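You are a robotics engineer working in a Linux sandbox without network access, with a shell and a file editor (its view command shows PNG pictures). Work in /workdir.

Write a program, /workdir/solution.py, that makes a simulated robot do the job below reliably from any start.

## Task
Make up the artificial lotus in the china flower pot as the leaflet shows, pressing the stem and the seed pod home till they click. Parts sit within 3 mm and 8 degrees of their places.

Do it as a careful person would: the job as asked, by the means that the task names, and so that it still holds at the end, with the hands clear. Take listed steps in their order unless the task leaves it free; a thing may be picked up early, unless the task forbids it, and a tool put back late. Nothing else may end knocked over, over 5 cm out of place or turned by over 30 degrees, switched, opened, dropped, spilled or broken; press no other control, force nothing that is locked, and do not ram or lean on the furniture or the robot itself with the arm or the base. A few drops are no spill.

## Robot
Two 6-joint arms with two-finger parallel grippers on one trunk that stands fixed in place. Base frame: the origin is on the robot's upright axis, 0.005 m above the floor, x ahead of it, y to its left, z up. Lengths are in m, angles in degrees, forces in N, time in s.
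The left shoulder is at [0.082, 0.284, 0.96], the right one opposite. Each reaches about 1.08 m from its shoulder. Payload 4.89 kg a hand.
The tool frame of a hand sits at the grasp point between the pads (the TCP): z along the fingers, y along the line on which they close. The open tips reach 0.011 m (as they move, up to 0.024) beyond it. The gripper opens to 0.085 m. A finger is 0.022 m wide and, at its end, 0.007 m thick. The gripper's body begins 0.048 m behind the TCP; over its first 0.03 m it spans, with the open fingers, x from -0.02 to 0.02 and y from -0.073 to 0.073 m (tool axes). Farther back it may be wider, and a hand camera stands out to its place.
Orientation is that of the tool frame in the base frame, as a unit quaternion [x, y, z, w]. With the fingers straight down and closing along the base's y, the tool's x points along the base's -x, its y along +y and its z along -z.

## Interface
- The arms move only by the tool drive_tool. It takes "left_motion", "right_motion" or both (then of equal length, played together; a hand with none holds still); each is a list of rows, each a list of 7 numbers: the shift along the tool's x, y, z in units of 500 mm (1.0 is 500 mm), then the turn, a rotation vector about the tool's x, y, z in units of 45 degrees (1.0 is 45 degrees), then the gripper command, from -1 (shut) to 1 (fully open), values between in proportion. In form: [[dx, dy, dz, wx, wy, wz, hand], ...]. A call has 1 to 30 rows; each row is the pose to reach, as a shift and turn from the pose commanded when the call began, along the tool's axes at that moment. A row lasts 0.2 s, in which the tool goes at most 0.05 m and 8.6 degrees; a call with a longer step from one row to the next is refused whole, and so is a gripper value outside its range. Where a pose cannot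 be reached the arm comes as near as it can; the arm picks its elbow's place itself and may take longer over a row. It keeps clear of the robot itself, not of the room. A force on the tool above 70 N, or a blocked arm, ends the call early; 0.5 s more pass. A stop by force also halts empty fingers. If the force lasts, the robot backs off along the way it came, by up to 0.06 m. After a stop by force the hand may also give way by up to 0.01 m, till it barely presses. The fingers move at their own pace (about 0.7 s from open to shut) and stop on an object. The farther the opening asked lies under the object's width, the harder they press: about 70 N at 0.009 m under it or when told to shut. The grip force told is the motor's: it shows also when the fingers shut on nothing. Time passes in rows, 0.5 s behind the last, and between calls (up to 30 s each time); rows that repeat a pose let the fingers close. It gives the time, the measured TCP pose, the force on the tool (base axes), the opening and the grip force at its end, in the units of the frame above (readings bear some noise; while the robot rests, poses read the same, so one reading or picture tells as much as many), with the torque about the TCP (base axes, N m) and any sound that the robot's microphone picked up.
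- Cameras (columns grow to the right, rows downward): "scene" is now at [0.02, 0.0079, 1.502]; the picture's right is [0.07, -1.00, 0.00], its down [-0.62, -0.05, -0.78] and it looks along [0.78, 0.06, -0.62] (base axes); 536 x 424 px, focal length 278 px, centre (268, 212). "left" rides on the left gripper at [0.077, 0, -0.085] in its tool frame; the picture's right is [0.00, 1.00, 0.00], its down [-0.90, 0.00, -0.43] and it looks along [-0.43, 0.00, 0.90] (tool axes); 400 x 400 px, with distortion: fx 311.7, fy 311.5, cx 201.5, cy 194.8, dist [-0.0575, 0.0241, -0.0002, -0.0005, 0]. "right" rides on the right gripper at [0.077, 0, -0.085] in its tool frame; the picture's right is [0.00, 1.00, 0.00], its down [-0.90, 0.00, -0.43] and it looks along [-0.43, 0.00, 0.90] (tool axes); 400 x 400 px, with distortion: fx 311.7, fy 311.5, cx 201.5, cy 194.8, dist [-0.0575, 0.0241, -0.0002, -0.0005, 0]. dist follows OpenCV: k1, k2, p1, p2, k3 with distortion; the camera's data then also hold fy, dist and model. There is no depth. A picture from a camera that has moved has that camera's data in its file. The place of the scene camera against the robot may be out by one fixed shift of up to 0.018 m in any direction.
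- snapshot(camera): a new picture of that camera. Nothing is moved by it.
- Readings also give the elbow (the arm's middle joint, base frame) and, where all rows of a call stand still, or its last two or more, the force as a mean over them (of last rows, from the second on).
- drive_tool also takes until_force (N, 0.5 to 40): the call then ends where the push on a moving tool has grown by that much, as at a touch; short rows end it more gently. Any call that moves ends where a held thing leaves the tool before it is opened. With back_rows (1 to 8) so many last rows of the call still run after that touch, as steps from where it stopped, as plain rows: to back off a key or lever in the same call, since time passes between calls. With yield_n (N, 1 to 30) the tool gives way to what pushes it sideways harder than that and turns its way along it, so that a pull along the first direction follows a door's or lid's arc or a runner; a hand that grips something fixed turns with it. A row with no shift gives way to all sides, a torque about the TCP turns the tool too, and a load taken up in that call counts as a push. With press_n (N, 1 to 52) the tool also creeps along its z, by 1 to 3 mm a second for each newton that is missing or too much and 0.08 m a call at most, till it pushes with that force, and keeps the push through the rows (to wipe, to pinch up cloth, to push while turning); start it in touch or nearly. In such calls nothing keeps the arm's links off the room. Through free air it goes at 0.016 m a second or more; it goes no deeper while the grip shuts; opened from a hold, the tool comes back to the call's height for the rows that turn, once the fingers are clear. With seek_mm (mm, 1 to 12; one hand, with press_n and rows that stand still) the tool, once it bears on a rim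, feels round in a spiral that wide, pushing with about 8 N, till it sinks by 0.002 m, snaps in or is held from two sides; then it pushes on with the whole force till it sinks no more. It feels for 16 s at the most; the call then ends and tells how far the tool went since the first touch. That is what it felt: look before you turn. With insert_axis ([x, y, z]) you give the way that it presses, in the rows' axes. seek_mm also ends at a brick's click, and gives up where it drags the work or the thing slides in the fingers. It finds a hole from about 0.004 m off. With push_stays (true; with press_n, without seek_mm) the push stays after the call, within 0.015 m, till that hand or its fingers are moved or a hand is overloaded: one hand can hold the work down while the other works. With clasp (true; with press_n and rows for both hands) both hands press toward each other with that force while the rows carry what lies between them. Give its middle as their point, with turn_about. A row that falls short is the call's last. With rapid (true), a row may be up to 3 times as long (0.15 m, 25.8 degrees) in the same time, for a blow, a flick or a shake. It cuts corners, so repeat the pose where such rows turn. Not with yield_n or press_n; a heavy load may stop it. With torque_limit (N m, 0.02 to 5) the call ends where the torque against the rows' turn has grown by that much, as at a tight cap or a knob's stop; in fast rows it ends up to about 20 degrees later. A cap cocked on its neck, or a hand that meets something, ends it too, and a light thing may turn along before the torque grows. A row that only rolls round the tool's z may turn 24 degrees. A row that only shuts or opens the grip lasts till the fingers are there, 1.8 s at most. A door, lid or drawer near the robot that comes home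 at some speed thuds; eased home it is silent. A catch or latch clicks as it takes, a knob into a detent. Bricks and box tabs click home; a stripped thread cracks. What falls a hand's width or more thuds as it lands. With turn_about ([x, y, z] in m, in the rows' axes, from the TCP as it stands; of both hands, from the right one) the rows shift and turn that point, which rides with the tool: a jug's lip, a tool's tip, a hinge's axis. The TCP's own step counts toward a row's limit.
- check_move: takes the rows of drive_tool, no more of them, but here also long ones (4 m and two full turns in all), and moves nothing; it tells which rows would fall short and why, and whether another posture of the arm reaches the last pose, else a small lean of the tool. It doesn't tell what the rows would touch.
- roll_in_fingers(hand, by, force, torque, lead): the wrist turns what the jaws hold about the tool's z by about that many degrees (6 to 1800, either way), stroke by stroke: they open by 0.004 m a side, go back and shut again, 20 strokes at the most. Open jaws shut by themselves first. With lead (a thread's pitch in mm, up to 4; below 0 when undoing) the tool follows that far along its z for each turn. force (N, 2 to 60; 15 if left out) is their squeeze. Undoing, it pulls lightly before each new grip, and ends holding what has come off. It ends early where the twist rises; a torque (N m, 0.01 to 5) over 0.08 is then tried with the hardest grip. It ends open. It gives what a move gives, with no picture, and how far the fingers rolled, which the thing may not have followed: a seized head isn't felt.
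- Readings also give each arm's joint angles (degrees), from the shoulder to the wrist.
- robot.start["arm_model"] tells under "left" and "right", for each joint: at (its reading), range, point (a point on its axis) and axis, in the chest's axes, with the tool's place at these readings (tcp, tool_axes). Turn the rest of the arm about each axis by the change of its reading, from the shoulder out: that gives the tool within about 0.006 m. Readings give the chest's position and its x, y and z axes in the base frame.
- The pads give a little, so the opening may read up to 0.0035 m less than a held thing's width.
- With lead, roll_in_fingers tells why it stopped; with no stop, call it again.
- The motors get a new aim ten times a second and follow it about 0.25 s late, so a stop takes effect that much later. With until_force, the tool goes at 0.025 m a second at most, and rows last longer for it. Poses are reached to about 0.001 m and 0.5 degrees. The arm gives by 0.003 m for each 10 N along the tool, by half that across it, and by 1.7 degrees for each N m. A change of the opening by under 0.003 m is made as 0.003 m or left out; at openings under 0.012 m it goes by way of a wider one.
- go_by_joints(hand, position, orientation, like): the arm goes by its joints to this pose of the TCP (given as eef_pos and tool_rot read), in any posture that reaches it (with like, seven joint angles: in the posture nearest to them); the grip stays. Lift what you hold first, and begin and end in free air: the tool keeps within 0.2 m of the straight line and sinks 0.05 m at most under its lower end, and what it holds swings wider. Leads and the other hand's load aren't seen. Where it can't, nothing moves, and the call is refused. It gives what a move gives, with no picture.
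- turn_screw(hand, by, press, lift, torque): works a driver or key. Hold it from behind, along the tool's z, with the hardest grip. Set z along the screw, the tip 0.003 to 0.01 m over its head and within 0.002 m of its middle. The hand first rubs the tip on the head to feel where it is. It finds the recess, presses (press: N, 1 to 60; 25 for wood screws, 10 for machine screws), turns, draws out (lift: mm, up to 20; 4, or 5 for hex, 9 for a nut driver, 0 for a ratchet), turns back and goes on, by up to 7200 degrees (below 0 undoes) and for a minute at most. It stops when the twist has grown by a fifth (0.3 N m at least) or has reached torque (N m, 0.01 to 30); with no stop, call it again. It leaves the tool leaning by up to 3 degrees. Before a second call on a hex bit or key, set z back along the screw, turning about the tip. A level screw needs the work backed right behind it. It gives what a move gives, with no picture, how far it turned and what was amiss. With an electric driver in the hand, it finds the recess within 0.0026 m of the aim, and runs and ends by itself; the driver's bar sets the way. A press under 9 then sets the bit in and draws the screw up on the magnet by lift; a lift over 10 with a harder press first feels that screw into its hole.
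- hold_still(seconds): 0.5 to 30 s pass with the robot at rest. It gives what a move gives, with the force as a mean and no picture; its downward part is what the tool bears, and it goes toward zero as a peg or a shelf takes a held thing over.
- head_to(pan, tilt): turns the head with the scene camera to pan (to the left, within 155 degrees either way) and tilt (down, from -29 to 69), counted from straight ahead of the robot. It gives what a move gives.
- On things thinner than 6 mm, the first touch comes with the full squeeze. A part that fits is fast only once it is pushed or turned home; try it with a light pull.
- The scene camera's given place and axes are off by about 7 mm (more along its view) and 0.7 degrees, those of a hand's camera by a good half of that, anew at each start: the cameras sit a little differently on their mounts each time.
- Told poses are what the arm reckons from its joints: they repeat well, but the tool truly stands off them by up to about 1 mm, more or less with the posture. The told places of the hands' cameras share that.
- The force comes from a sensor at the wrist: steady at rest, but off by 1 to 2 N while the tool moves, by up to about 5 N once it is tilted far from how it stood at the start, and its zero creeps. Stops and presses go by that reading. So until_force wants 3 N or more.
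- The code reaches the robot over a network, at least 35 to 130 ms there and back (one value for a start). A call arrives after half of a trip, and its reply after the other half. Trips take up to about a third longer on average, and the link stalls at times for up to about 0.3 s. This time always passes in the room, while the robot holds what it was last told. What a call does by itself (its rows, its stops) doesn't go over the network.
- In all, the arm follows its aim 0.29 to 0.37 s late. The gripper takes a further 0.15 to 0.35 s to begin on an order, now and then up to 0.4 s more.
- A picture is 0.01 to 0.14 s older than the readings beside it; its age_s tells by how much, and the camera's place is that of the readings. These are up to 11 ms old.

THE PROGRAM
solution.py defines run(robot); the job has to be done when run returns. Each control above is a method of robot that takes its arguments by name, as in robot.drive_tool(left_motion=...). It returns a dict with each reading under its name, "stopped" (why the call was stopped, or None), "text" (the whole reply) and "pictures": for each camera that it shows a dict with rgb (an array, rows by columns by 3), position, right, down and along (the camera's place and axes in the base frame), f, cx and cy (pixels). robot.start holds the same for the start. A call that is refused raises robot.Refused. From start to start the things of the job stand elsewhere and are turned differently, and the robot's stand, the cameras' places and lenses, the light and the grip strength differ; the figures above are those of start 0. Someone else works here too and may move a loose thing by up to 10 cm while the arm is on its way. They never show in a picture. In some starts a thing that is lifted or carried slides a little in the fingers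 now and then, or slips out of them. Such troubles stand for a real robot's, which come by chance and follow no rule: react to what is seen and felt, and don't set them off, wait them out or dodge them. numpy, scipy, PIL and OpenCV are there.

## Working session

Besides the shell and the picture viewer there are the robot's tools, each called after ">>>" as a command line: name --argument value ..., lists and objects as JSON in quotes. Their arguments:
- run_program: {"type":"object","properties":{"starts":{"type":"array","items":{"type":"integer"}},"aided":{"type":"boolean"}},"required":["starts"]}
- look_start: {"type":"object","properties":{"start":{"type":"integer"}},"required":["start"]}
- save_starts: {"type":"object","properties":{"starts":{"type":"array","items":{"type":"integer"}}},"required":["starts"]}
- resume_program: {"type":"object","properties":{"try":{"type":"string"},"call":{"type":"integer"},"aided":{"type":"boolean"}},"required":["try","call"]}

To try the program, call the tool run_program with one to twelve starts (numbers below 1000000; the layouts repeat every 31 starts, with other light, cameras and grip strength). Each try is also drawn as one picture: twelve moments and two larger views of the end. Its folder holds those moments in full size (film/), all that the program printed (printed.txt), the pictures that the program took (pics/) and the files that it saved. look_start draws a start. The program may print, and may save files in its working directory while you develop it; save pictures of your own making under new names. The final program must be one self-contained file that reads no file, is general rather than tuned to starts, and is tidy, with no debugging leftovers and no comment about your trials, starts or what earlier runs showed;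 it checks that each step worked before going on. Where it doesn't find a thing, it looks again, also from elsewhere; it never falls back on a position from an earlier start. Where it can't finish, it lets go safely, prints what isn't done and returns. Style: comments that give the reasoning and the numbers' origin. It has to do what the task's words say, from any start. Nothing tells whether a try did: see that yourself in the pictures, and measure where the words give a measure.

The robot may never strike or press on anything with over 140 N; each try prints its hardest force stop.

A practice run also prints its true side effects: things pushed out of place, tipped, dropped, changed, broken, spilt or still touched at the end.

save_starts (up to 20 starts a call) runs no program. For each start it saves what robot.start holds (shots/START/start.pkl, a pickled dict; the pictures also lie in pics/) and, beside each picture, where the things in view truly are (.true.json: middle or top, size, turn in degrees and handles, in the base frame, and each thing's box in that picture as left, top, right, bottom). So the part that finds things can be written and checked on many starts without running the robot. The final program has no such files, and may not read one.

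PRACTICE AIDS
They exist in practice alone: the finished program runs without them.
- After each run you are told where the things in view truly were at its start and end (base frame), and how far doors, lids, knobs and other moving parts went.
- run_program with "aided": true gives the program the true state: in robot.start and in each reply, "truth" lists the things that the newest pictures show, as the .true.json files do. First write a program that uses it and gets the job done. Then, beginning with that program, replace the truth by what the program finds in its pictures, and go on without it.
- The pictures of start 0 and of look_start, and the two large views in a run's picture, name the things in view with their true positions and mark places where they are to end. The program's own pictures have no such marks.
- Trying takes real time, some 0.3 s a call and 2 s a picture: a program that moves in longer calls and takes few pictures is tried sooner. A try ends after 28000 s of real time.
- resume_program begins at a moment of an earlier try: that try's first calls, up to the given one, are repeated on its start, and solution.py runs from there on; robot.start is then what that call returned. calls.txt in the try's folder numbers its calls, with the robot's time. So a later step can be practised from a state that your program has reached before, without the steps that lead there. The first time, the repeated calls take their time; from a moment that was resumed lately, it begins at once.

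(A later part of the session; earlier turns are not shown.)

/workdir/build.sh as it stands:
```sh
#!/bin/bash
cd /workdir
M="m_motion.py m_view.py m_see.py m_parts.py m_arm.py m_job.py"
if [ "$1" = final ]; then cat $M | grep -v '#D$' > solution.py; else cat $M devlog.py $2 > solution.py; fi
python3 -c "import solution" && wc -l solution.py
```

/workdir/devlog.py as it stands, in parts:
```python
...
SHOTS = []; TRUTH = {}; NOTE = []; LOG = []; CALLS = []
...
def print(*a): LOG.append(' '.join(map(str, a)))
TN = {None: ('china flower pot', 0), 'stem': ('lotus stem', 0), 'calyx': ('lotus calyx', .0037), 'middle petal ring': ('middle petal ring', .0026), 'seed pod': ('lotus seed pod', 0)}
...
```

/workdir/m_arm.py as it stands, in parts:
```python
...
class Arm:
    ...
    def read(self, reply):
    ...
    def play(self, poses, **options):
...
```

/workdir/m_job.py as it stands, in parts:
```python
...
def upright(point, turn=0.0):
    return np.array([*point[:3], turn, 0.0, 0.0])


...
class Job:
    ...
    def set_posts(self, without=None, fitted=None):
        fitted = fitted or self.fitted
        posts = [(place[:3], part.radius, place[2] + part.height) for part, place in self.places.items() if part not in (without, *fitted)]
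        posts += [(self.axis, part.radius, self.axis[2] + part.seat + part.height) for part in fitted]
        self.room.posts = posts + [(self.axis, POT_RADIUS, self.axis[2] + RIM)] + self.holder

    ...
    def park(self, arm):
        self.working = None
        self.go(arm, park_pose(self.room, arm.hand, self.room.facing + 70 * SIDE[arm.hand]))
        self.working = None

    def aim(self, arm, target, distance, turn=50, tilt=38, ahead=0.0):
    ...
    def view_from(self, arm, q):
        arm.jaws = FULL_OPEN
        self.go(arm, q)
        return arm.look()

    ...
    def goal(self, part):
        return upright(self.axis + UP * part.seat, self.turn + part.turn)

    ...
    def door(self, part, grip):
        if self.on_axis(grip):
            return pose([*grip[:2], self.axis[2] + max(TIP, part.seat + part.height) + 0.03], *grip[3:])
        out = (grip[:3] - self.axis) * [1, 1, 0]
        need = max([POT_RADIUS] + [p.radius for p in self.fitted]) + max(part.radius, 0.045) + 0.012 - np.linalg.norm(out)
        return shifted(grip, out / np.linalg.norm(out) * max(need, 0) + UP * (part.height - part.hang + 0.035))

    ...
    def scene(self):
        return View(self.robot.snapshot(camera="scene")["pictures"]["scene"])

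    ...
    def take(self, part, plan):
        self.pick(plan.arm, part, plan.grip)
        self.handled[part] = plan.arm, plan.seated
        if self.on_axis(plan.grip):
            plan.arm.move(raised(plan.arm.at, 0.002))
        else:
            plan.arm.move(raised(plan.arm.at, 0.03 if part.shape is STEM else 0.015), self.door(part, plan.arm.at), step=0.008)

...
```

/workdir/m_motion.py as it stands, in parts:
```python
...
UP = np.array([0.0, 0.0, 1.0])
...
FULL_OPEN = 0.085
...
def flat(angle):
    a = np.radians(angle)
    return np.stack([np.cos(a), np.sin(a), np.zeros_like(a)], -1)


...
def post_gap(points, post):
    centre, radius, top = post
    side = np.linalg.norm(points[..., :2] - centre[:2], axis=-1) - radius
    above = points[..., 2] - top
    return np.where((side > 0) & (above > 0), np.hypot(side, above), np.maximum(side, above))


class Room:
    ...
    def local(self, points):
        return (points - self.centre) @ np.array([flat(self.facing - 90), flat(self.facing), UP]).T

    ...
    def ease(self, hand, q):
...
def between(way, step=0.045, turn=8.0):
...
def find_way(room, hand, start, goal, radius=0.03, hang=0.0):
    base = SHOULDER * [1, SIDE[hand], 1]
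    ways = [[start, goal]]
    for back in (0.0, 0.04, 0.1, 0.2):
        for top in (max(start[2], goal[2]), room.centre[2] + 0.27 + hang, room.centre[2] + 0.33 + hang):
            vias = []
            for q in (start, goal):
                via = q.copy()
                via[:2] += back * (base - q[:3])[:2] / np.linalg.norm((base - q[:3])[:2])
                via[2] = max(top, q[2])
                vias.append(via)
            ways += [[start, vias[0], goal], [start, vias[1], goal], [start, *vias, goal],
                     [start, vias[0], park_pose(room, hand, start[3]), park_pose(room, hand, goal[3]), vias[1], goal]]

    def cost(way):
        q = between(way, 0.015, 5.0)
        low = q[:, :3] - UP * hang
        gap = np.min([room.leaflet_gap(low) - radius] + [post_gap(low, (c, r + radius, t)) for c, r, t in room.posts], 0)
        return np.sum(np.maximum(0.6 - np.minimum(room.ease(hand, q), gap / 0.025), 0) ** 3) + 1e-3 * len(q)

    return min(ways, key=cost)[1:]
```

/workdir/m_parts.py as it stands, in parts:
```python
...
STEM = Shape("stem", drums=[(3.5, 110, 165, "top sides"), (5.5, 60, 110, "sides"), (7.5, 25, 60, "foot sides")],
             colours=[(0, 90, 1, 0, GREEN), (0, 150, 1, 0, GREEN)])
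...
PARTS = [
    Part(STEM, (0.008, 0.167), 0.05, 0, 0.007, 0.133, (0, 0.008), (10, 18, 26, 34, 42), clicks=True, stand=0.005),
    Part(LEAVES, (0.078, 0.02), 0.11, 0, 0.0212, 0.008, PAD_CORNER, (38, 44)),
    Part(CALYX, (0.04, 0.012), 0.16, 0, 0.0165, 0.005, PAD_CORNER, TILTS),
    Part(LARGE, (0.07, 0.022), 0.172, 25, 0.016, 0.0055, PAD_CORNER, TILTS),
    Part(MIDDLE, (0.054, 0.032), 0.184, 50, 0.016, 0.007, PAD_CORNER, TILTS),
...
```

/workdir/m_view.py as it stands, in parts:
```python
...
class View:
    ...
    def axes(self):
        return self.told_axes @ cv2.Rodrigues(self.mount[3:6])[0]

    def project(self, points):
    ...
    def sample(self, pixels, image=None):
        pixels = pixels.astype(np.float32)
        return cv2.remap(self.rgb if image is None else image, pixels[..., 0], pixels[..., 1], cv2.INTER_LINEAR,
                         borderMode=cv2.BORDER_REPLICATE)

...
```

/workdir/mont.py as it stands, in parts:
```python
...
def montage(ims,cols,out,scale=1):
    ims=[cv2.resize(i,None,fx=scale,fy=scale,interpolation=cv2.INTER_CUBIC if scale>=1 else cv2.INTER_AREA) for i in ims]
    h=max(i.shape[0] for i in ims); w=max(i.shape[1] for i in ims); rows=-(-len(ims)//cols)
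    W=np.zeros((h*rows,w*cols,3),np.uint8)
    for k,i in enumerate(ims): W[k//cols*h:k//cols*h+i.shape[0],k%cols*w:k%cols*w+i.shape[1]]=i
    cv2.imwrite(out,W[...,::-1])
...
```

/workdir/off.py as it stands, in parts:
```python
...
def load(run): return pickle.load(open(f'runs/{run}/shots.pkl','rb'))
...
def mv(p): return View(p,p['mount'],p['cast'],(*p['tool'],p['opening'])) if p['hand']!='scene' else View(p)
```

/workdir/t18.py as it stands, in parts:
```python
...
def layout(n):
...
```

>>> run_program --starts '[20,23,29,30,31,32,33,34,35,36]' --aided true

```text
start 20: the program ran to its end; ended at 535 s after 336 calls; force stops 0; side effects: none; picture: runs/025_start20/film.png
truly, at the start (base frame, m): china flower pot middle [0.794, 0.104, 0.777], turned -90.0 degrees; leaf collar middle [0.738, 0.374, 0.75], turned -82.0 degrees; lotus calyx middle [0.899, 0.211, 0.746], turned -90.0 degrees; large petal ring middle [0.871, -0.237, 0.751], turned -19.0 degrees; middle petal ring middle [0.74, -0.049, 0.756], turned -90.0 degrees; small petal ring middle [0.905, -0.006, 0.757], turned -90.0 degrees; lotus stem middle [0.883, 0.324, 0.828], turned -90.0 degrees; lotus seed pod middle [0.734, 0.234, 0.754], turned -90.0 degrees
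truly, at the end (base frame, m): china flower pot middle [0.794, 0.103, 0.777], turned -90.0 degrees; leaf collar middle [0.794, 0.104, 0.86], turned -89.0 degrees; large petal ring middle [0.794, 0.103, 0.923], turned -19.0 degrees; middle petal ring middle [0.794, 0.1, 0.94], turned -91.0 degrees; small petal ring middle [0.794, 0.103, 0.953], turned -75.0 degrees; lotus stem middle [0.794, 0.103, 0.874], turned -90.0 degrees; lotus seed pod middle [0.794, 0.103, 0.962], turned -90.0 degrees
END stem:0.0/0 leaf :1.0/1 calyx:0.3/0 large:0.0/1 middl:0.4/0 small:0.0/0 seed :0.0/0 NOTES []

start 23: the program ran to its end; ended at 492 s after 321 calls; force stops 0; side effects: none; picture: runs/025_start23/film.png
truly, at the start (base frame, m): china flower pot middle [0.735, -0.069, 0.79], turned -102.0 degrees; leaf collar middle [0.739, 0.206, 0.762], turned -94.0 degrees; lotus calyx middle [0.861, 0.013, 0.759], turned -102.0 degrees; large petal ring middle [0.733, -0.414, 0.764], turned -84.0 degrees; middle petal ring middle [0.649, -0.206, 0.769], turned -102.0 degrees; small petal ring middle [0.819, -0.2, 0.77], turned -102.0 degrees; lotus stem middle [0.87, 0.127, 0.841], turned -102.0 degrees; lotus seed pod middle [0.704, 0.071, 0.767], turned -102.0 degrees; dark grey work board middle [0.755, -0.073, 0.763], turned -102.0 degrees
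truly, at the end (base frame, m): china flower pot middle [0.735, -0.069, 0.79], turned -102.0 degrees; leaf collar middle [0.735, -0.069, 0.872], turned -103.0 degrees; large petal ring middle [0.735, -0.069, 0.936], turned -77.0 degrees; middle petal ring middle [0.735, -0.072, 0.953], turned -103.0 degrees; small petal ring middle [0.735, -0.069, 0.966], turned -87.0 degrees; lotus stem middle [0.735, -0.069, 0.886], turned -102.0 degrees; lotus seed pod middle [0.735, -0.069, 0.975], turned -102.0 degrees
END stem:0.0/0 leaf :0.0/-1 calyx:1.1/-2 large:1.0/0 middl:1.2/0 small:1.0/0 seed :0.0/0 NOTES []

start 29: the program ran to its end; ended at 556 s after 355 calls; force stops 0; side effects: none; picture: runs/025_start29/film.png
truly, at the start (base frame, m): china flower pot middle [0.756, -0.039, 0.781], turned -101.0 degrees; leaf collar middle [0.754, 0.236, 0.753], turned -93.0 degrees; lotus calyx middle [0.879, 0.045, 0.749], turned -101.0 degrees; large petal ring middle [0.763, -0.378, 0.754], turned 170.0 degrees; middle petal ring middle [0.672, -0.178, 0.759], turned -101.0 degrees; small petal ring middle [0.842, -0.169, 0.76], turned -101.0 degrees; lotus stem middle [0.887, 0.159, 0.832], turned -101.0 degrees; lotus seed pod middle [0.722, 0.1, 0.757], turned -101.0 degrees; dark grey work board middle [0.775, -0.043, 0.754], turned -101.0 degrees
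truly, at the end (base frame, m): china flower pot middle [0.756, -0.039, 0.781], turned -101.0 degrees; leaf collar middle [0.755, -0.04, 0.863], turned -101.0 degrees; large petal ring middle [0.755, -0.039, 0.926], turned -166.0 degrees; middle petal ring middle [0.755, -0.042, 0.943], turned -103.0 degrees; small petal ring middle [0.756, -0.039, 0.956], turned -86.0 degrees; lotus stem middle [0.756, -0.039, 0.877], turned -102.0 degrees; lotus seed pod middle [0.756, -0.039, 0.966], turned -103.0 degrees
END stem:0.0/-1 leaf :1.4/0 calyx:0.9/-1 large:1.0/0 middl:0.6/-1 small:0.0/0 seed :1.0/-2 NOTES []

start 30: the program ran to its end; ended at 540 s after 339 calls; force stops 0; side effects: none; picture: runs/025_start30/film.png
truly, at the start (base frame, m): china flower pot middle [0.802, -0.037, 0.782], turned -94.0 degrees; leaf collar middle [0.766, 0.236, 0.754], turned -86.0 degrees; lotus calyx middle [0.914, 0.062, 0.75], turned -94.0 degrees; large petal ring middle [0.894, -0.368, 0.756], turned 82.0 degrees; middle petal ring middle [0.736, -0.185, 0.76], turned -94.0 degrees; small petal ring middle [0.904, -0.154, 0.762], turned -94.0 degrees; lotus stem middle [0.907, 0.176, 0.833], turned -94.0 degrees; lotus seed pod middle [0.751, 0.097, 0.758], turned -94.0 degrees
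truly, at the end (base frame, m): china flower pot middle [0.802, -0.037, 0.782], turned -94.0 degrees; leaf collar middle [0.802, -0.037, 0.864], turned -94.0 degrees; large petal ring middle [0.801, -0.037, 0.927], turned 66.0 degrees; middle petal ring middle [0.801, -0.04, 0.944], turned -95.0 degrees; small petal ring middle [0.801, -0.037, 0.957], turned -79.0 degrees; lotus stem middle [0.802, -0.037, 0.878], turned -94.0 degrees; lotus seed pod middle [0.802, -0.037, 0.967], turned -94.0 degrees
END stem:0.0/0 leaf :0.0/0 calyx:0.7/0 large:1.0/0 middl:0.9/0 small:1.0/0 seed :1.0/0 NOTES []

start 31: the program ran to its end; ended at 550 s after 354 calls; force stops 0; side effects: none; picture: runs/025_start31/film.png
truly, at the start (base frame, m): china flower pot middle [0.729, 0.148, 0.777], turned -81.0 degrees; leaf collar middle [0.634, 0.407, 0.749], turned -73.0 degrees; lotus calyx middle [0.817, 0.269, 0.745], turned -81.0 degrees; large petal ring middle [0.832, -0.099, 0.75], turned -81.0 degrees; middle petal ring middle [0.698, -0.011, 0.755], turned -81.0 degrees; small petal ring middle [0.854, 0.056, 0.756], turned -81.0 degrees; lotus stem middle [0.785, 0.379, 0.828], turned -81.0 degrees; lotus seed pod middle [0.65, 0.268, 0.753], turned -81.0 degrees
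truly, at the end (base frame, m): china flower pot middle [0.729, 0.148, 0.777], turned -81.0 degrees; leaf collar middle [0.728, 0.148, 0.859], turned -82.0 degrees; large petal ring middle [0.729, 0.148, 0.922], turned -101.0 degrees; middle petal ring middle [0.729, 0.145, 0.939], turned -82.0 degrees; small petal ring middle [0.729, 0.148, 0.952], turned -67.0 degrees; lotus stem middle [0.729, 0.148, 0.873], turned -82.0 degrees; lotus seed pod middle [0.729, 0.148, 0.962], turned -81.0 degrees
END stem:0.0/-1 leaf :1.0/-1 calyx:0.9/0 large:0.0/0 middl:0.6/0 small:0.0/-1 seed :1.0/0 NOTES []

start 32: the program ran to its end; ended at 562 s after 334 calls; force stops 0; side effects: none; picture: runs/025_start32/film.png
truly, at the start (base frame, m): china flower pot middle [0.824, 0.105, 0.776], turned -89.0 degrees; leaf collar middle [0.763, 0.373, 0.748], turned -81.0 degrees; lotus calyx middle [0.927, 0.213, 0.744], turned -89.0 degrees; large petal ring middle [0.946, -0.231, 0.75], turned -25.0 degrees; middle petal ring middle [0.772, -0.049, 0.755], turned -89.0 degrees; small petal ring middle [0.936, -0.003, 0.756], turned -89.0 degrees; lotus stem middle [0.909, 0.326, 0.827], turned -89.0 degrees; lotus seed pod middle [0.761, 0.233, 0.752], turned -89.0 degrees; dark grey work board middle [0.844, 0.105, 0.749], turned -89.0 degrees
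truly, at the end (base frame, m): china flower pot middle [0.824, 0.104, 0.776], turned -89.0 degrees; leaf collar middle [0.824, 0.105, 0.858], turned -89.0 degrees; large petal ring middle [0.824, 0.105, 0.921], turned -18.0 degrees; middle petal ring middle [0.825, 0.102, 0.938], turned -89.0 degrees; small petal ring middle [0.824, 0.104, 0.951], turned -74.0 degrees; lotus stem middle [0.824, 0.104, 0.872], turned -88.0 degrees; lotus seed pod middle [0.824, 0.104, 0.961], turned -88.0 degrees
END stem:0.0/1 leaf :1.0/0 calyx:1.3/0 large:1.0/1 middl:1.1/1 small:0.0/0 seed :1.0/1 NOTES []

start 33: the program ran to its end; ended at 505 s after 314 calls; force stops 0; side effects: none; picture: runs/025_start33/film.png
truly, at the start (base frame, m): china flower pot middle [0.762, -0.185, 0.773], turned -103.0 degrees; leaf collar middle [0.767, 0.09, 0.745], turned -95.0 degrees; lotus calyx middle [0.888, -0.104, 0.741], turned -103.0 degrees; large petal ring middle [0.742, -0.534, 0.747], turned -10.0 degrees; middle petal ring middle [0.675, -0.322, 0.752], turned -103.0 degrees; small petal ring middle [0.846, -0.316, 0.753], turned -103.0 degrees; lotus stem middle [0.898, 0.01, 0.824], turned -103.0 degrees; lotus seed pod middle [0.732, -0.045, 0.749], turned -103.0 degrees; dark grey work board middle [0.782, -0.189, 0.746], turned -103.0 degrees
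truly, at the end (base frame, m): china flower pot middle [0.762, -0.185, 0.773], turned -103.0 degrees; leaf collar middle [0.762, -0.185, 0.855], turned -103.0 degrees; large petal ring middle [0.762, -0.185, 0.918], turned 13.0 degrees; middle petal ring middle [0.761, -0.187, 0.935], turned -104.0 degrees; small petal ring middle [0.762, -0.185, 0.948], turned -87.0 degrees; lotus stem middle [0.762, -0.185, 0.869], turned -103.0 degrees; lotus seed pod middle [0.762, -0.185, 0.958], turned -103.0 degrees
END stem:0.0/0 leaf :0.0/0 calyx:0.9/0 large:0.0/1 middl:0.6/0 small:0.0/1 seed :1.0/0 NOTES []

start 34: the program ran to its end; ended at 580 s after 367 calls; force stops 0; side effects: none; picture: runs/025_start34/film.png
truly, at the start (base frame, m): china flower pot middle [0.799, -0.076, 0.779], turned -97.0 degrees; leaf collar middle [0.776, 0.198, 0.752], turned -89.0 degrees; lotus calyx middle [0.916, 0.017, 0.748], turned -97.0 degrees; large petal ring middle [0.796, -0.434, 0.753], turned -171.0 degrees; middle petal ring middle [0.727, -0.222, 0.758], turned -97.0 degrees; small petal ring middle [0.896, -0.199, 0.759], turned -97.0 degrees; lotus stem middle [0.914, 0.132, 0.83], turned -97.0 degrees; lotus seed pod middle [0.755, 0.06, 0.756], turned -97.0 degrees; dark grey work board middle [0.819, -0.079, 0.752], turned -97.0 degrees
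truly, at the end (base frame, m): china flower pot middle [0.799, -0.076, 0.779], turned -97.0 degrees; leaf collar middle [0.799, -0.077, 0.862], turned -97.0 degrees; large petal ring middle [0.8, -0.077, 0.925], turned -161.0 degrees; middle petal ring middle [0.799, -0.079, 0.942], turned -96.0 degrees; small petal ring middle [0.799, -0.077, 0.955], turned -82.0 degrees; lotus stem middle [0.799, -0.076, 0.876], turned -97.0 degrees; lotus seed pod middle [0.799, -0.076, 0.964], turned -98.0 degrees
END stem:0.0/0 leaf :1.0/0 calyx:0.6/0 large:1.4/1 middl:0.5/2 small:1.0/0 seed :0.0/-1 NOTES []

start 35: the program ran to its end; ended at 543 s after 345 calls; force stops 0; side effects: none; picture: runs/025_start35/film.png
truly, at the start (base frame, m): china flower pot middle [0.831, 0.152, 0.775], turned -86.0 degrees; leaf collar middle [0.759, 0.418, 0.747], turned -78.0 degrees; lotus calyx middle [0.929, 0.265, 0.743], turned -86.0 degrees; large petal ring middle [0.924, -0.19, 0.748], turned 166.0 degrees; middle petal ring middle [0.786, -0.004, 0.753], turned -86.0 degrees; small petal ring middle [0.948, 0.049, 0.754], turned -86.0 degrees; lotus stem middle [0.907, 0.377, 0.826], turned -86.0 degrees; lotus seed pod middle [0.763, 0.278, 0.751], turned -86.0 degrees
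truly, at the end (base frame, m): china flower pot middle [0.831, 0.152, 0.775], turned -86.0 degrees; leaf collar middle [0.831, 0.152, 0.857], turned -86.0 degrees; large petal ring middle [0.831, 0.152, 0.92], turned 164.0 degrees; middle petal ring middle [0.832, 0.149, 0.937], turned -87.0 degrees; small petal ring middle [0.831, 0.152, 0.95], turned -72.0 degrees; lotus stem middle [0.831, 0.152, 0.871], turned -87.0 degrees; lotus seed pod middle [0.831, 0.152, 0.96], turned -86.0 degrees
END stem:0.0/-1 leaf :0.0/0 calyx:0.4/0 large:0.0/0 middl:1.0/0 small:0.0/-1 seed :1.0/0 NOTES []

start 36: the program ran to its end; ended at 559 s after 365 calls; force stops 0; side effects: none; picture: runs/025_start36/film.png
truly, at the start (base frame, m): china flower pot middle [0.758, 0.113, 0.777], turned -83.0 degrees; leaf collar middle [0.672, 0.375, 0.75], turned -75.0 degrees; lotus calyx middle [0.85, 0.231, 0.746], turned -83.0 degrees; large petal ring middle [0.854, -0.138, 0.751], turned -83.0 degrees; middle petal ring middle [0.722, -0.045, 0.756], turned -83.0 degrees; small petal ring middle [0.88, 0.017, 0.757], turned -83.0 degrees; lotus stem middle [0.822, 0.342, 0.828], turned -83.0 degrees; lotus seed pod middle [0.683, 0.235, 0.754], turned -83.0 degrees
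truly, at the end (base frame, m): china flower pot middle [0.758, 0.113, 0.777], turned -83.0 degrees; leaf collar middle [0.758, 0.112, 0.86], turned -83.0 degrees; large petal ring middle [0.758, 0.113, 0.923], turned -103.0 degrees; middle petal ring middle [0.758, 0.11, 0.94], turned -85.0 degrees; small petal ring middle [0.758, 0.113, 0.953], turned -69.0 degrees; lotus stem middle [0.758, 0.113, 0.873], turned -84.0 degrees; lotus seed pod middle [0.758, 0.113, 0.962], turned -83.0 degrees
END stem:0.0/-1 leaf :1.0/0 calyx:0.7/-1 large:0.0/0 middl:0.5/-1 small:1.0/-1 seed :0.0/0 NOTES ['103 the held thing left the tool; the comman', 'moved leaf collar 0.027 @38']
```

```bash
cd /workdir && ls v pics runs | tr '\n' ' ' | cut -c1-1500; grep -B4 -A3 '^103 ' runs/025_start36/forces.txt | cut -c1-130; grep -A6 'grip leaf' runs/025_start36/log.txt | cut -c1-150 | head -20
```

```text
pics:  runs: 003_start8 004_start0 005_start18 006_start18 007_start18 008_start0 008_start1 008_start14 008_start18 008_start19 008_start24 009_start19 010_start22 011_start2 012_start10 012_start3 012_start4 012_start5 012_start6 012_start7 012_start8 012_start9 013_start22 014_start0 014_start3 014_start4 014_start5 015_start0 016_start0 017_start0 018_start11 018_start12 018_start13 018_start14 018_start15 018_start16 018_start17 018_start3 019_start14 020_start14 020_start16 020_start21 020_start25 020_start27 020_start8 021_start27 022_start14 022_start16 022_start21 022_start25 022_start26 022_start8 023_start2 023_start24 023_start28 024_start28 025_start20 025_start23 025_start29 025_start30 025_start31 025_start32 025_start33 025_start34 025_start35 025_start36  v: a.png b.png 
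99 pick/settle/move at=[670.7 374.4 767.4] f=[-1.5 -1.5 -1.5] m=[9.0 -27.0 26.0] o=27.3 
100 take/pick/feel_down at=[671.4 374.3 747.0] f=[-1.0 -1.7 -1.3] m=[12.0 -21.0 26.0] o=27.3 
101 fit/take/pick/set_jaws at=[671.3 374.3 747.0] f=[-1.4 -2.0 -1.3] m=[14.0 -24.0 29.0] o=19.6 
102 fit/take/move at=[671.0 374.4 794.2] f=[-1.5 -1.4 -1.7] m=[8.0 -29.0 23.0] o=19.6 
103 carry/go/move at=[669.0 303.2 856.4] f=[-1.6 -2.0 -1.9] m=[11.0 -31.0 27.0] o=16.1 STOP
104 repeat/free_hand/let_go/set_jaws at=[668.9 303.1 856.2] f=[-1.9 -1.9 -1.7] m=[11.0 -32.0 29.0] o=25.9 
105 let_go/rise/move at=[668.9 303.1 856.2] f=[-1.6 -1.5 -1.9] m=[5.0 -32.0 24.0] o=25.9 
106 survey/go/move at=[645.4 109.1 987.2] f=[-1.5 -1.4 -1.5] m=[6.0 -28.0 24.0] o=30.1 
101/38 grip leaf c [-0.8 0.4 -0.6 -0.2 0.0 0.0] t0 q0.00  o=19.60 sq=17.00 off=[0.4 -0.3 -0.1]
  !! 103 stopped in row 4 (left hand): the held thing left the tool; the commanded pose is now the measured one
Trying again: stopped in row 4 (left hand): the held thing left the tool; the commanded pose is now the measured one.
111/41 CHECK leaf c [86.1 -233.2 109.0 -37.3 0.0 0.0] t0 q0.14  off=[-0.7 0.8 -0.5] turn=-34.09
113/42 found leaf c [-0.3 0.3 0.0 0.3 0.6 0.3] t0 q1.00 
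113/42 plan leaf collar    hand=left ease=0.75 turn=55.00 tilt=38.00 swing=-3.50
119/45 axis by pot  [-0.1 -0.0 0.6 0.0 0.0 0.0] t0 q0.85 
--
132/49 grip leaf c [-0.7 0.0 -0.7 0.4 0.1 -0.6] t0 q0.00  o=19.90 sq=17.10 off=[0.2 0.4 0.3]
135/50 scene    best=1.00 here=1.00
136/51 held leaf c [0.2 0.5 -0.5 -0.4 0.2 -0.7] t0 q0.94 was [-0.5 0.2 -0.2 -0.1 0.3 -0.6] t0 calm=0.91
148/51 down    h=50.13
150/52 held leaf c [-0.2 0.5 -0.2 -0.6 0.5 -1.3] t1 q0.89 was [-0.2 1.0 0.4 -0.5 0.9 -1.0] t1 calm=0.89
156/52 down    h=0.32
164/55 CHECK leaf c [0.1 0.6 -0.2 -0.2 0.0 0.0] t0 q0.85  off=[0.7 -0.3 0.3] turn=-0.02
```

```bash
cd /workdir && cat off.py && cat > t21.py <<'E'
from off import *
ims=[]
for r in ['025_start20','025_start23','025_start29','025_start31','025_start33','025_start35']:
    S=load(r); pot=S[-1]['truth']['china flower pot']; c=np.array([*pot['centre'][:2],pot['foot_top_z'][0]]); ex=flat(pot['yaw']); ey=flat(pot['yaw']+90)
    up=ey*np.sin(np.radians(28))+UP*np.cos(np.radians(28))
    u,w=np.meshgrid(np.arange(-.3,.3,.001),np.arange(.29,-.01,-.001))
    P=c+ey*.21-UP*.009+u[...,None]*ex+w[...,None]*up
    best=None
    for p in S:
        if p['hand']=='scene': continue
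        v=mv(p); px=v.project(P[::10,::10]); ok=(v.sample(px,v.clear)>0)&((P[::10,::10]-v.position)@v.axes[:,2]>.05)
        a=np.gradient(px,axis=0); b=np.gradient(px,axis=1); area=abs(a[...,0]*b[...,1]-a[...,1]*b[...,0])
        sc=(np.minimum(area,60)**.3*ok)[:,10:50].sum()
        if best is None or sc>best[0]: best=(sc,v)
    v=best[1]; ims.append((v.sample(v.project(P))*v.sample(v.project(P),v.clear)[...,None]).astype(np.uint8))
montage(ims,2,'v/a.png')
E
python3 t21.py
```

```text
import pickle,sys
from mont import montage
for _f in ('m_motion.py','m_view.py','m_see.py','m_parts.py','m_arm.py','m_job.py'):
    try: exec(compile(open(_f).read(),_f,'exec'))
    except FileNotFoundError: pass
np.set_printoptions(precision=2,suppress=True,linewidth=170)
def load(run): return pickle.load(open(f'runs/{run}/shots.pkl','rb'))
def mk(p,m,cast=(0,0)): return View(p,m,cast,(*p['tool'],p['opening']))
def draw(v,shape,place,sc=2,crop=None):
    im=cv2.resize(np.clip(v.rgb*1.2,0,255).astype(np.uint8),None,fx=sc,fy=sc,interpolation=cv2.INTER_CUBIC)
    cs,_=cv2.findContours(cv2.resize(v.clear,None,fx=sc,fy=sc),cv2.RETR_LIST,cv2.CHAIN_APPROX_NONE); cv2.drawContours(im,cs,-1,(0,100,255),1)
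    ax=stance(place); own,_=shape.edges((v.position-place[:3])@ax)
    for u in v.project(place[:3]+own@ax.T): cv2.circle(im,tuple(int(x) for x in np.round(np.clip((u+.5)*sc-.5,-9999,9999))),1,(0,255,255),-1)
    if crop:
        c=np.clip(np.round(v.project(place[:3]+own.mean(0)@ax.T)),crop,400-crop).astype(int); im=im[int((c[1]-crop)*sc):int((c[1]+crop)*sc),int((c[0]-crop)*sc):int((c[0]+crop)*sc)]
    return im
NAMES={'china flower pot':('POT',0),'lotus stem':('STEM',0),'leaf collar':('LEAVES',0),'lotus calyx':('CALYX',.0037),'large petal ring':('LARGE',0),'middle petal ring':('MIDDLE',.0026),'small petal ring':('SMALL',0),'lotus seed pod':('POD',0)}
def true_place(p,n):
    t=p['truth'][n]; return np.array([*(np.array([*t['centre'][:2],t['foot_top_z'][0]])-NAMES[n][1]*flat(t['yaw'])),t['yaw'],0,0])
def shp(n): return globals()[NAMES[n][0]]
def cast_of(S,h,m):
    c=[q for q in S if q['name']=='cal' and q['hand']==h][0]; v=mk(c,m); O=true_place(c,'china flower pot')[:3]
    return np.median(v.sample(v.project(O+UP*.0775+.05*flat(np.arange(0,360,5.)))[None],v.tone)[0],0)[:2]
def mv(p): return View(p,p['mount'],p['cast'],(*p['tool'],p['opening'])) if p['hand']!='scene' else View(p)
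```

View /workdir/v/a.png

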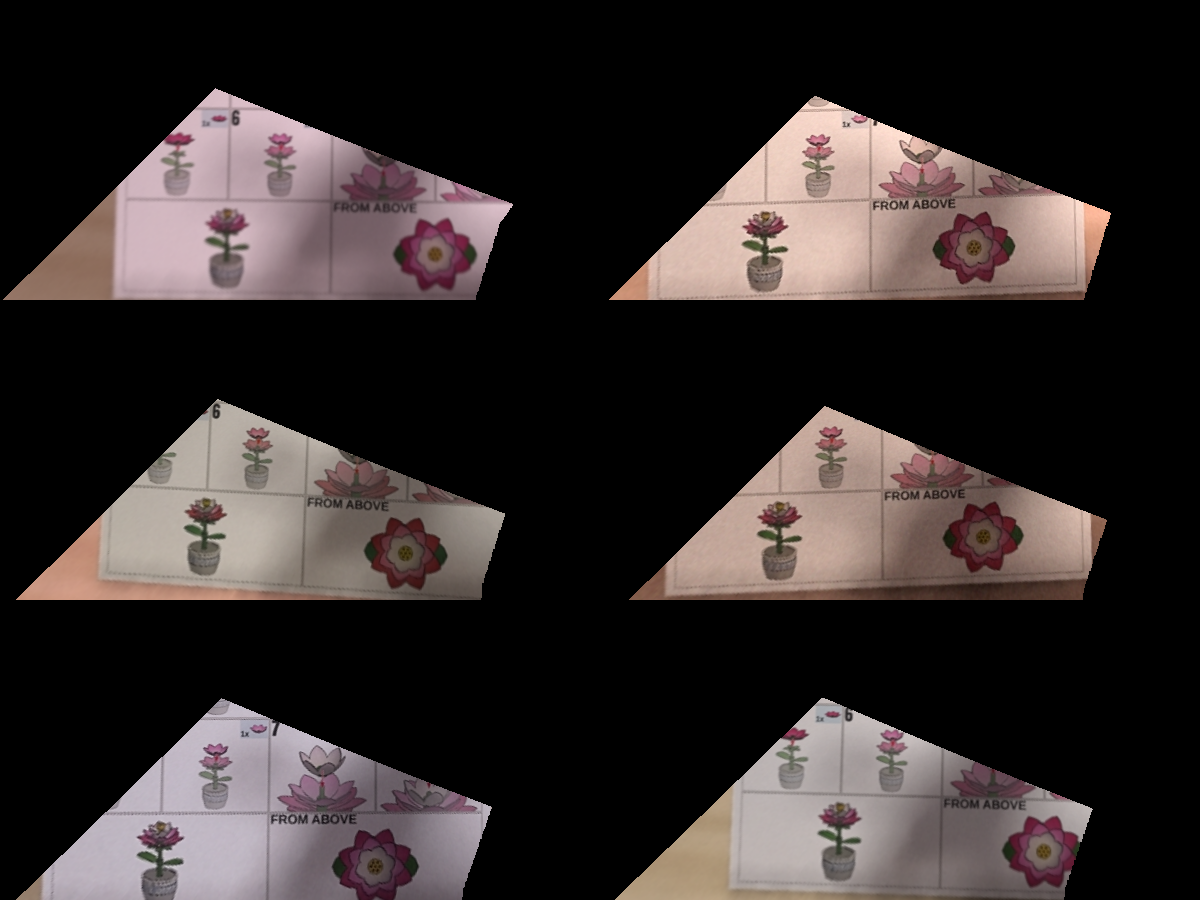

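```bash
cd /workdir
cat > ex9.py <<'E'
# how dropped parts come to rest
def _advance(s, part):
    rng = np.random.default_rng(int(s.axis[0] * 1e5) + PARTS.index(part))
    for _ in range(3):
        plan = s.plan(part, s.places[part], s.goal(part)); arm = plan.arm
        if plan.ease < 0: break
        try:
            s.take(part, plan)
        except Trouble: continue
        s.set_posts(part)
        way = between([arm.at, *find_way(s.room, arm.hand, arm.at, s.door(part, plan.seated), part.radius + .01, part.hang)], .03)
        k = rng.integers(0, len(way) - 2)
        try:
            if k: arm.play(way[:k])
            arm.jaws = min(part.width + .01, FULL_OPEN); arm.play(way[k:])
        except Trouble: pass
        s.hold = None; s.park(arm); s.robot.hold_still(seconds=2); s.scene()
        t = TRUTH[TN.get(part.name, (part.name,))[0]]
        q = s.aim(arm, np.array(t['centre']), .2)
        if q is not None: s.view_from(arm, q)
        t = TRUTH[TN.get(part.name, (part.name,))[0]]
        RES.append(f"{part.name[:4]} from {(s.room.local(way[k, :3]) * 100).round().astype(int)} to {(s.room.local(np.array(t['centre'])) * 100).round().astype(int)} t{t['tilt']} #{len(SHOTS) - 1}")
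        if t['tilt'] > 8: break
        s.places[part] = upright([*t['centre'][:2], t['foot_top_z'][0]], t['yaw'])
    return False
RES = []
_adv0 = Job.advance
def _adv(s, part):
    if part.shape is STEM and int(s.axis[0] * 1e3) % 2: return _adv0(s, part)
    return _advance(s, part)
Job.advance = _advance
Job.straighten_leaves = lambda s: False
_run9 = run
def run(robot):
    global _print
    p = _print; _print = lambda *a: None
    _run9(robot); p('; '.join(RES), [n for n in NOTE if 'CRASH' in n])
E
./build.sh dev ex9.py
```

```text
1288 solution.py
```

>>> run_program --starts '[0,20,23]' --aided true

```text
start 0: the program ran to its end; ended at 413 s after 256 calls; force stops 0; side effects: lotus leaves on the floor; picture: runs/026_start0/film.png
truly, at the start (base frame, m): china flower pot middle [0.729, 0.148, 0.777], turned -81.0 degrees; leaf collar middle [0.634, 0.407, 0.749], turned -73.0 degrees; lotus calyx middle [0.817, 0.269, 0.745], turned -81.0 degrees; large petal ring middle [0.832, -0.099, 0.75], turned -81.0 degrees; middle petal ring middle [0.698, -0.011, 0.755], turned -81.0 degrees; small petal ring middle [0.854, 0.056, 0.756], turned -81.0 degrees; lotus stem middle [0.785, 0.379, 0.828], turned -81.0 degrees; lotus seed pod middle [0.65, 0.268, 0.753], turned -81.0 degrees; dark grey work board middle [0.749, 0.151, 0.75], turned -81.0 degrees
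truly, at the end (base frame, m): 
stem from [-20   5  21] to [-12   4   2] t101 #27; leaf from [ -5 -11  25] to [ -4 -10   1] t0 #31; leaf from [ -6 -14  25] to [ -7 -17   0] t6 #37; leaf from [ -7 -17   8] to [ -7 -17   0] t6 #43; caly from [-11   7  10] to [-11   8   1] t0 #47; caly from [-12   6  16] to [-11   7   1] t20 #53; larg from [  5 -11  28] to [  7 -11   1] t11 #57 []

start 20: the program ran to its end; ended at 380 s after 225 calls; force stops 0; side effects: none; picture: runs/026_start20/film.png
truly, at the start (base frame, m): china flower pot middle [0.794, 0.104, 0.777], turned -90.0 degrees; leaf collar middle [0.738, 0.374, 0.75], turned -82.0 degrees; lotus calyx middle [0.899, 0.211, 0.746], turned -90.0 degrees; large petal ring middle [0.871, -0.237, 0.751], turned -19.0 degrees; middle petal ring middle [0.74, -0.049, 0.756], turned -90.0 degrees; small petal ring middle [0.905, -0.006, 0.757], turned -90.0 degrees; lotus stem middle [0.883, 0.324, 0.828], turned -90.0 degrees; lotus seed pod middle [0.734, 0.234, 0.754], turned -90.0 degrees
truly, at the end (base frame, m): china flower pot middle [0.794, 0.104, 0.777], turned -90.0 degrees; leaf collar middle [0.652, 0.197, 0.743], turned 142.0 degrees; lotus calyx middle [0.835, 0.176, 0.746], turned -92.0 degrees; large petal ring middle [0.713, 0.028, 0.752], turned -27.0 degrees; middle petal ring middle [0.74, -0.042, 0.759], turned -83.0 degrees; small petal ring middle [0.905, -0.006, 0.757], turned -90.0 degrees; lotus stem middle [0.731, 0.151, 0.746], turned 82.0 degrees
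stem from [-8  1 23] to [-6 -8  1] t92 #24; leaf from [-23  -8   9] to [-21  -9   1] t8 #28; leaf from [-18  -9  10] to [-16 -11   1] t0 #34; leaf from [-11 -11  14] to [ -9 -16   0] t14 #40; caly from [-7  2 25] to [-7  2  1] t0 #44; larg from [ 3 -6 25] to [  8 -10   1] t11 #51 []

start 23: the program ran to its end; ended at 331 s after 209 calls; force stops 0; side effects: none; picture: runs/026_start23/film.png
truly, at the start (base frame, m): china flower pot middle [0.735, -0.069, 0.79], turned -102.0 degrees; leaf collar middle [0.739, 0.206, 0.762], turned -94.0 degrees; lotus calyx middle [0.861, 0.013, 0.759], turned -102.0 degrees; large petal ring middle [0.733, -0.414, 0.764], turned -84.0 degrees; middle petal ring middle [0.649, -0.206, 0.769], turned -102.0 degrees; small petal ring middle [0.819, -0.2, 0.77], turned -102.0 degrees; lotus stem middle [0.87, 0.127, 0.841], turned -102.0 degrees; lotus seed pod middle [0.704, 0.071, 0.767], turned -102.0 degrees; dark grey work board middle [0.755, -0.073, 0.763], turned -102.0 degrees
truly, at the end (base frame, m): china flower pot middle [0.735, -0.069, 0.79], turned -102.0 degrees; leaf collar middle [0.763, -0.04, 0.055], turned 174.0 degrees; lotus calyx middle [0.781, 0.001, 0.762], turned 105.0 degrees; large petal ring middle [0.639, -0.114, 0.765], turned -90.0 degrees; middle petal ring middle [0.651, -0.2, 0.772], turned -103.0 degrees; small petal ring middle [0.819, -0.2, 0.77], turned -102.0 degrees; lotus stem middle [0.707, 0.008, 0.759], turned -82.0 degrees; lotus seed pod middle [0.762, 0.074, 0.765], turned 128.0 degrees
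stem from [-13   3  23] to [-6 -1  7] t36 #25; leaf from [-3 -9 25] to [ -3 -10   1] t0 #29; leaf from [ -9 -23  25] to [ -3   0 -70] t177 #34; caly from [-5  1 25] to [-8  1  1] t13 #40; larg from [  7 -10  25] to [  7 -10   1] t12 #44 []
```

```bash
cd /workdir && for s in 0 20 23; do tail -n 7 runs/026_start$s/log.txt | cut -c1-160; echo; done; cat > t22.py <<'E'
from off import *
ims=[]
for r,idx in eval(sys.argv[1]):
    S=load(r)
    for i in idx: ims.append(cv2.resize(S[i]['rgb'][::-1,::-1],(300,300),interpolation=cv2.INTER_AREA))
montage(ims,4,'v/a.png')
E
python3 t22.py "[('026_start0',[27,37,53,57]),('026_start20',[24,28,40,51]),('026_start23',[25,29,40,44])]"
```

```text
172/52 grip calyx [-0.1 -0.5 -0.1 0.0 0.0 0.1] t0 q0.00  o=16.40 sq=27.00 off=[0.6 0.2 -1.4]
183/55 hover large  [0.2 -0.3 0.2 -0.3 0.0 0.0] t0 q1.00 
185/56 close large  [-0.1 -0.5 -0.0 -0.4 0.0 0.0] t0 q1.00 
194/56 grip large  [-0.1 -0.5 -0.0 -0.4 0.0 0.0] t0 q0.00  o=16.00 sq=35.90 off=[0.1 -0.1 -0.4]
204/59 hover middle [-29.8 71.2 30.3 14.0 0.0 0.0] t28 q0.24 
Stopped: the middle petal ring is nowhere to be seen standing upright. Not fitted: middle petal ring, small petal ring, seed pod.
END stem:147.6/126 leaf :204.0/-18 calyx:222.3/-19 large:221.0/-12 middl:261.3/-13 small:250.0/-15 seed :252.8/0

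153/49 hover large  [1.3 -0.9 5.9 0.3 0.0 0.0] t3 q0.85 
155/50 close large  [1.3 -1.1 6.4 0.5 0.0 0.0] t3 q0.92 
163/50 grip large  [1.3 -1.1 6.4 0.5 0.0 0.0] t3 q0.00  o=15.60 sq=41.00 off=[0.1 -0.3 -1.0]
  !! 166 heard: thud
173/53 hover middle [-12.9 66.4 20.2 1.3 0.0 0.0] t28 q0.19 
Stopped: the middle petal ring is nowhere to be seen standing upright. Not fitted: middle petal ring, small petal ring, seed pod.
END stem:96.5/172 leaf :216.9/52 calyx:181.7/-2 large:218.4/-7 middl:254.4/8 small:250.7/-15 seed :307.3/4

  !! 134 heard: thud
142/42 hover large  [-1.0 0.7 -1.1 0.1 0.0 0.0] t0 q1.00 
144/43 close large  [-1.0 0.8 -1.0 0.1 0.0 0.0] t0 q0.98 
153/43 grip large  [-1.0 0.8 -1.0 0.1 0.0 0.0] t0 q0.00  o=16.00 sq=19.70 off=[0.1 -0.9 0.5]
163/46 hover middle [-14.4 84.7 19.1 -11.3 0.0 0.0] t28 q0.19 
Stopped: the middle petal ring is nowhere to be seen standing upright. Not fitted: middle petal ring, small petal ring, seed pod.
END stem:99.2/20 leaf :822.0/-84 calyx:184.0/-9 large:217.6/-13 middl:254.3/0 small:250.3/-15 seed :262.1/-10
```

View /workdir/v/a.png

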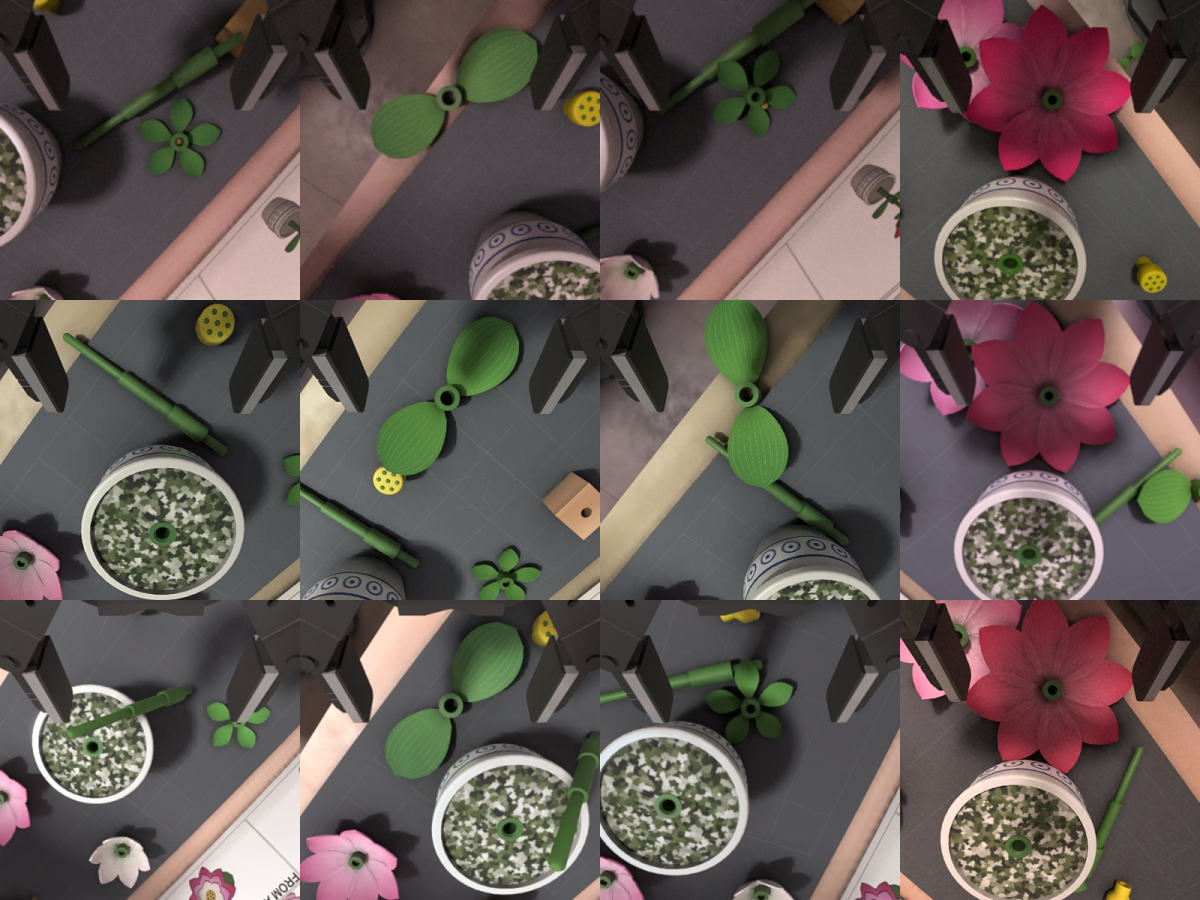

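```bash
cd /workdir && cat t18.py
```

```text
from off import *
import json,glob
import off
LAST={}
off.D=lambda *a,**k: LAST.update(k)
def layout(n):
    st=pickle.load(open(f'shots/{n}/start.pkl','rb')); T={}
    for f in glob.glob(f'shots/{n}/pics/*.true.json'):
        j=json.load(open(f)); j=j.get('things',j) if isinstance(j,dict) else j
        for t in j: T[t['name']]=t
    class R: start=st
    job=Job(R); O=true_place({'truth':T},'china flower pot') if 'china flower pot' in T else None
    if O is None:
        b=T['dark grey work board']; O=np.array([*(np.array([*b['centre'][:2],b['foot_top_z'][0]+.009])-.02*flat(b['yaw']+90)),b['yaw'],0,0])
    f=O[3]+90; job.room=Room(O[:3]+.02*flat(f),f); job.axis=O[:3].copy(); job.turn=O[3]
    for part,nm,(x,y,t) in zip(PARTS,list(NAMES)[1:],[(-.22,.09,0),(-.27,-.055,8),(-.11,.105,0),(.26,.065,0),(.15,-.055,0),(.11,.11,0),(-.13,-.06,0)]):
        job.places[part]=true_place({'truth':T},nm) if nm in T else upright(O[:3]+x*flat(f-90)+y*flat(f)+UP*part.stand,O[3]+t)
    return job

if __name__=='__main__':
  for n in range(31):
    job=layout(n); out=[]
    for k,part in enumerate(PARTS):
        p=job.plan(part,job.places[part],job.goal(part),PARTS[:k])
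        if p.ease<.4 or k==1: out.append(f"{part.name[:5]} {p.arm.hand[0]} e{p.ease:.2f} t{SIDE[p.arm.hand]*(p.grip[3]-job.room.facing):.0f}/{p.grip[4]:.0f}")
        if p.ease<.1:
            try: job.bring_within_reach(part)
            except AttributeError: out.append(str(LAST))
    print(n,*out,end=' | ')
```

```bash
cd /workdir && cat > t23.py <<'E'
from t18 import *
R={}
for n in range(31):
    job=layout(n); job.holder=[(job.places[PARTS[0]][:3],.025,job.axis[2]+.03)]
    for k,part in enumerate(PARTS):
        p=job.plan(part,job.places[part],job.goal(part))
        a,b=job.door(part,p.grip),job.door(part,p.seated); job.set_posts(part)
        r=max(part.radius, part.width / 2 + 0.015) + 0.01
        q=between([a,*find_way(job.room,p.arm.hand,a,b,r,part.hang)],.01); L=job.room.local(q[:,:3]); low=q[:,:3]-UP*part.hang
        gap=np.min([post_gap(low,(c,rr+r-.01,t)) for c,rr,t in job.room.posts])
        if p.ease>0: R.setdefault(part.name,[]).append((L[:,1].min()*100,job.room.ease(p.arm.hand,q).min(),len(q),gap*100))
        job.fitted.append(part); del job.places[part]
for k,v in R.items():
    v=np.array(v); print(k,'ymin',np.sort(v[:,0])[:8].round(),'ease',np.sort(v[:,1])[:4],'len',v[:,2].mean().round(),v[:,2].max(),'gap',np.sort(v[:,3])[:3])
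E
python3 t23.py
```

```text
stem ymin [-3. -2. -2. -2. -2. -2. -2. -2.] ease [0.56 0.85 0.95 0.96] len 25.0 25.0 gap [3.99 4.   4.19]
leaf collar ymin [-13. -11. -11. -11. -11. -11. -11. -11.] ease [0.5  0.51 0.53 0.53] len 42.0 48.0 gap [2.15 2.15 2.16]
calyx ymin [-2. -2. -2. -2. -2. -2. -2. -2.] ease [0.61 1.29 1.43 1.53] len 36.0 36.0 gap [2.53 2.53 2.53]
large petal ring ymin [-11. -11. -11. -11. -11. -11. -11. -11.] ease [0.51 0.54 0.58 0.58] len 47.0 54.0 gap [2.09 2.36 2.48]
middle petal ring ymin [-8. -8. -8. -8. -8. -8. -8. -8.] ease [0.58 0.58 0.61 0.64] len 34.0 35.0 gap [2.33 2.33 2.33]
small petal ring ymin [-2. -2. -2. -2. -2. -2. -2. -2.] ease [0.1  0.3  0.37 0.43] len 36.0 45.0 gap [0.32 0.54 0.9 ]
seed pod ymin [-8. -8. -8. -8. -8. -8. -8. -8.] ease [0.52 0.53 0.6  0.61] len 36.0 36.0 gap [2.27 2.27 2.27]
```

```bash
cd /workdir && python3 - <<'E'
s=open('m_motion.py').read()
s=s.replace("""            ways += [[start, vias[0], goal], [start, vias[1], goal], [start, *vias, goal],
""","""            ways += [[start, vias[0], goal], [start, vias[1], goal], [start, np.mean(vias, 0), goal], [start, *vias, goal],
""")
s=s.replace("""        return np.sum(np.maximum(0.6 - np.minimum(room.ease(hand, q), gap / 0.025), 0) ** 3) + 1e-3 * len(q)
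""","""        tight = np.sum(np.maximum(0.6 - np.minimum(room.ease(hand, q), gap / 0.025), 0) ** 3)
        stray = np.linalg.norm(np.diff(way, axis=0)[:, :2], axis=1).sum() + np.maximum(-0.1 - room.local(low)[:, 1], 0).sum()
        return tight + 1e-3 * len(q) + 0.5 * stray * (hang > 0)
""")
open('m_motion.py','w').write(s)
E
python3 t23.py; python3 -c "
from off import *
print([round(p.hang,4) for p in PARTS])"
```

```text
stem ymin [-3. -2. -2. -2. -2. -2. -2. -2.] ease [0.56 0.85 0.95 0.96] len 25.0 25.0 gap [3.99 4.   4.19]
leaf collar ymin [-8. -8. -8. -8. -8. -8. -8. -8.] ease [0.5  0.51 0.52 0.53] len 38.0 38.0 gap [2.23 2.23 2.23]
calyx ymin [-2. -2. -2. -2. -2. -2. -2. -2.] ease [0.61 0.97 1.29 1.43] len 36.0 36.0 gap [2.53 2.53 2.53]
large petal ring ymin [-4. -2. -2. -2. -2. -2. -2. -2.] ease [0.51 0.54 0.58 0.58] len 42.0 46.0 gap [2.48 2.48 2.48]
middle petal ring ymin [-8. -8. -8. -8. -8. -8. -8. -8.] ease [0.58 0.58 0.61 0.64] len 34.0 35.0 gap [2.33 2.33 2.33]
small petal ring ymin [-2. -2. -2. -2. -2. -2. -2. -2.] ease [0.1  0.3  0.37 0.43] len 36.0 45.0 gap [0.32 0.54 0.9 ]
seed pod ymin [-8. -8. -8. -8. -8. -8. -8. -8.] ease [0.52 0.53 0.6  0.61] len 36.0 36.0 gap [2.27 2.27 2.27]
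[np.float64(0.1153), np.float64(0.0077), np.float64(0.0047), np.float64(0.0052), np.float64(0.0067), np.float64(0.0137), np.float64(0.0123)]
```

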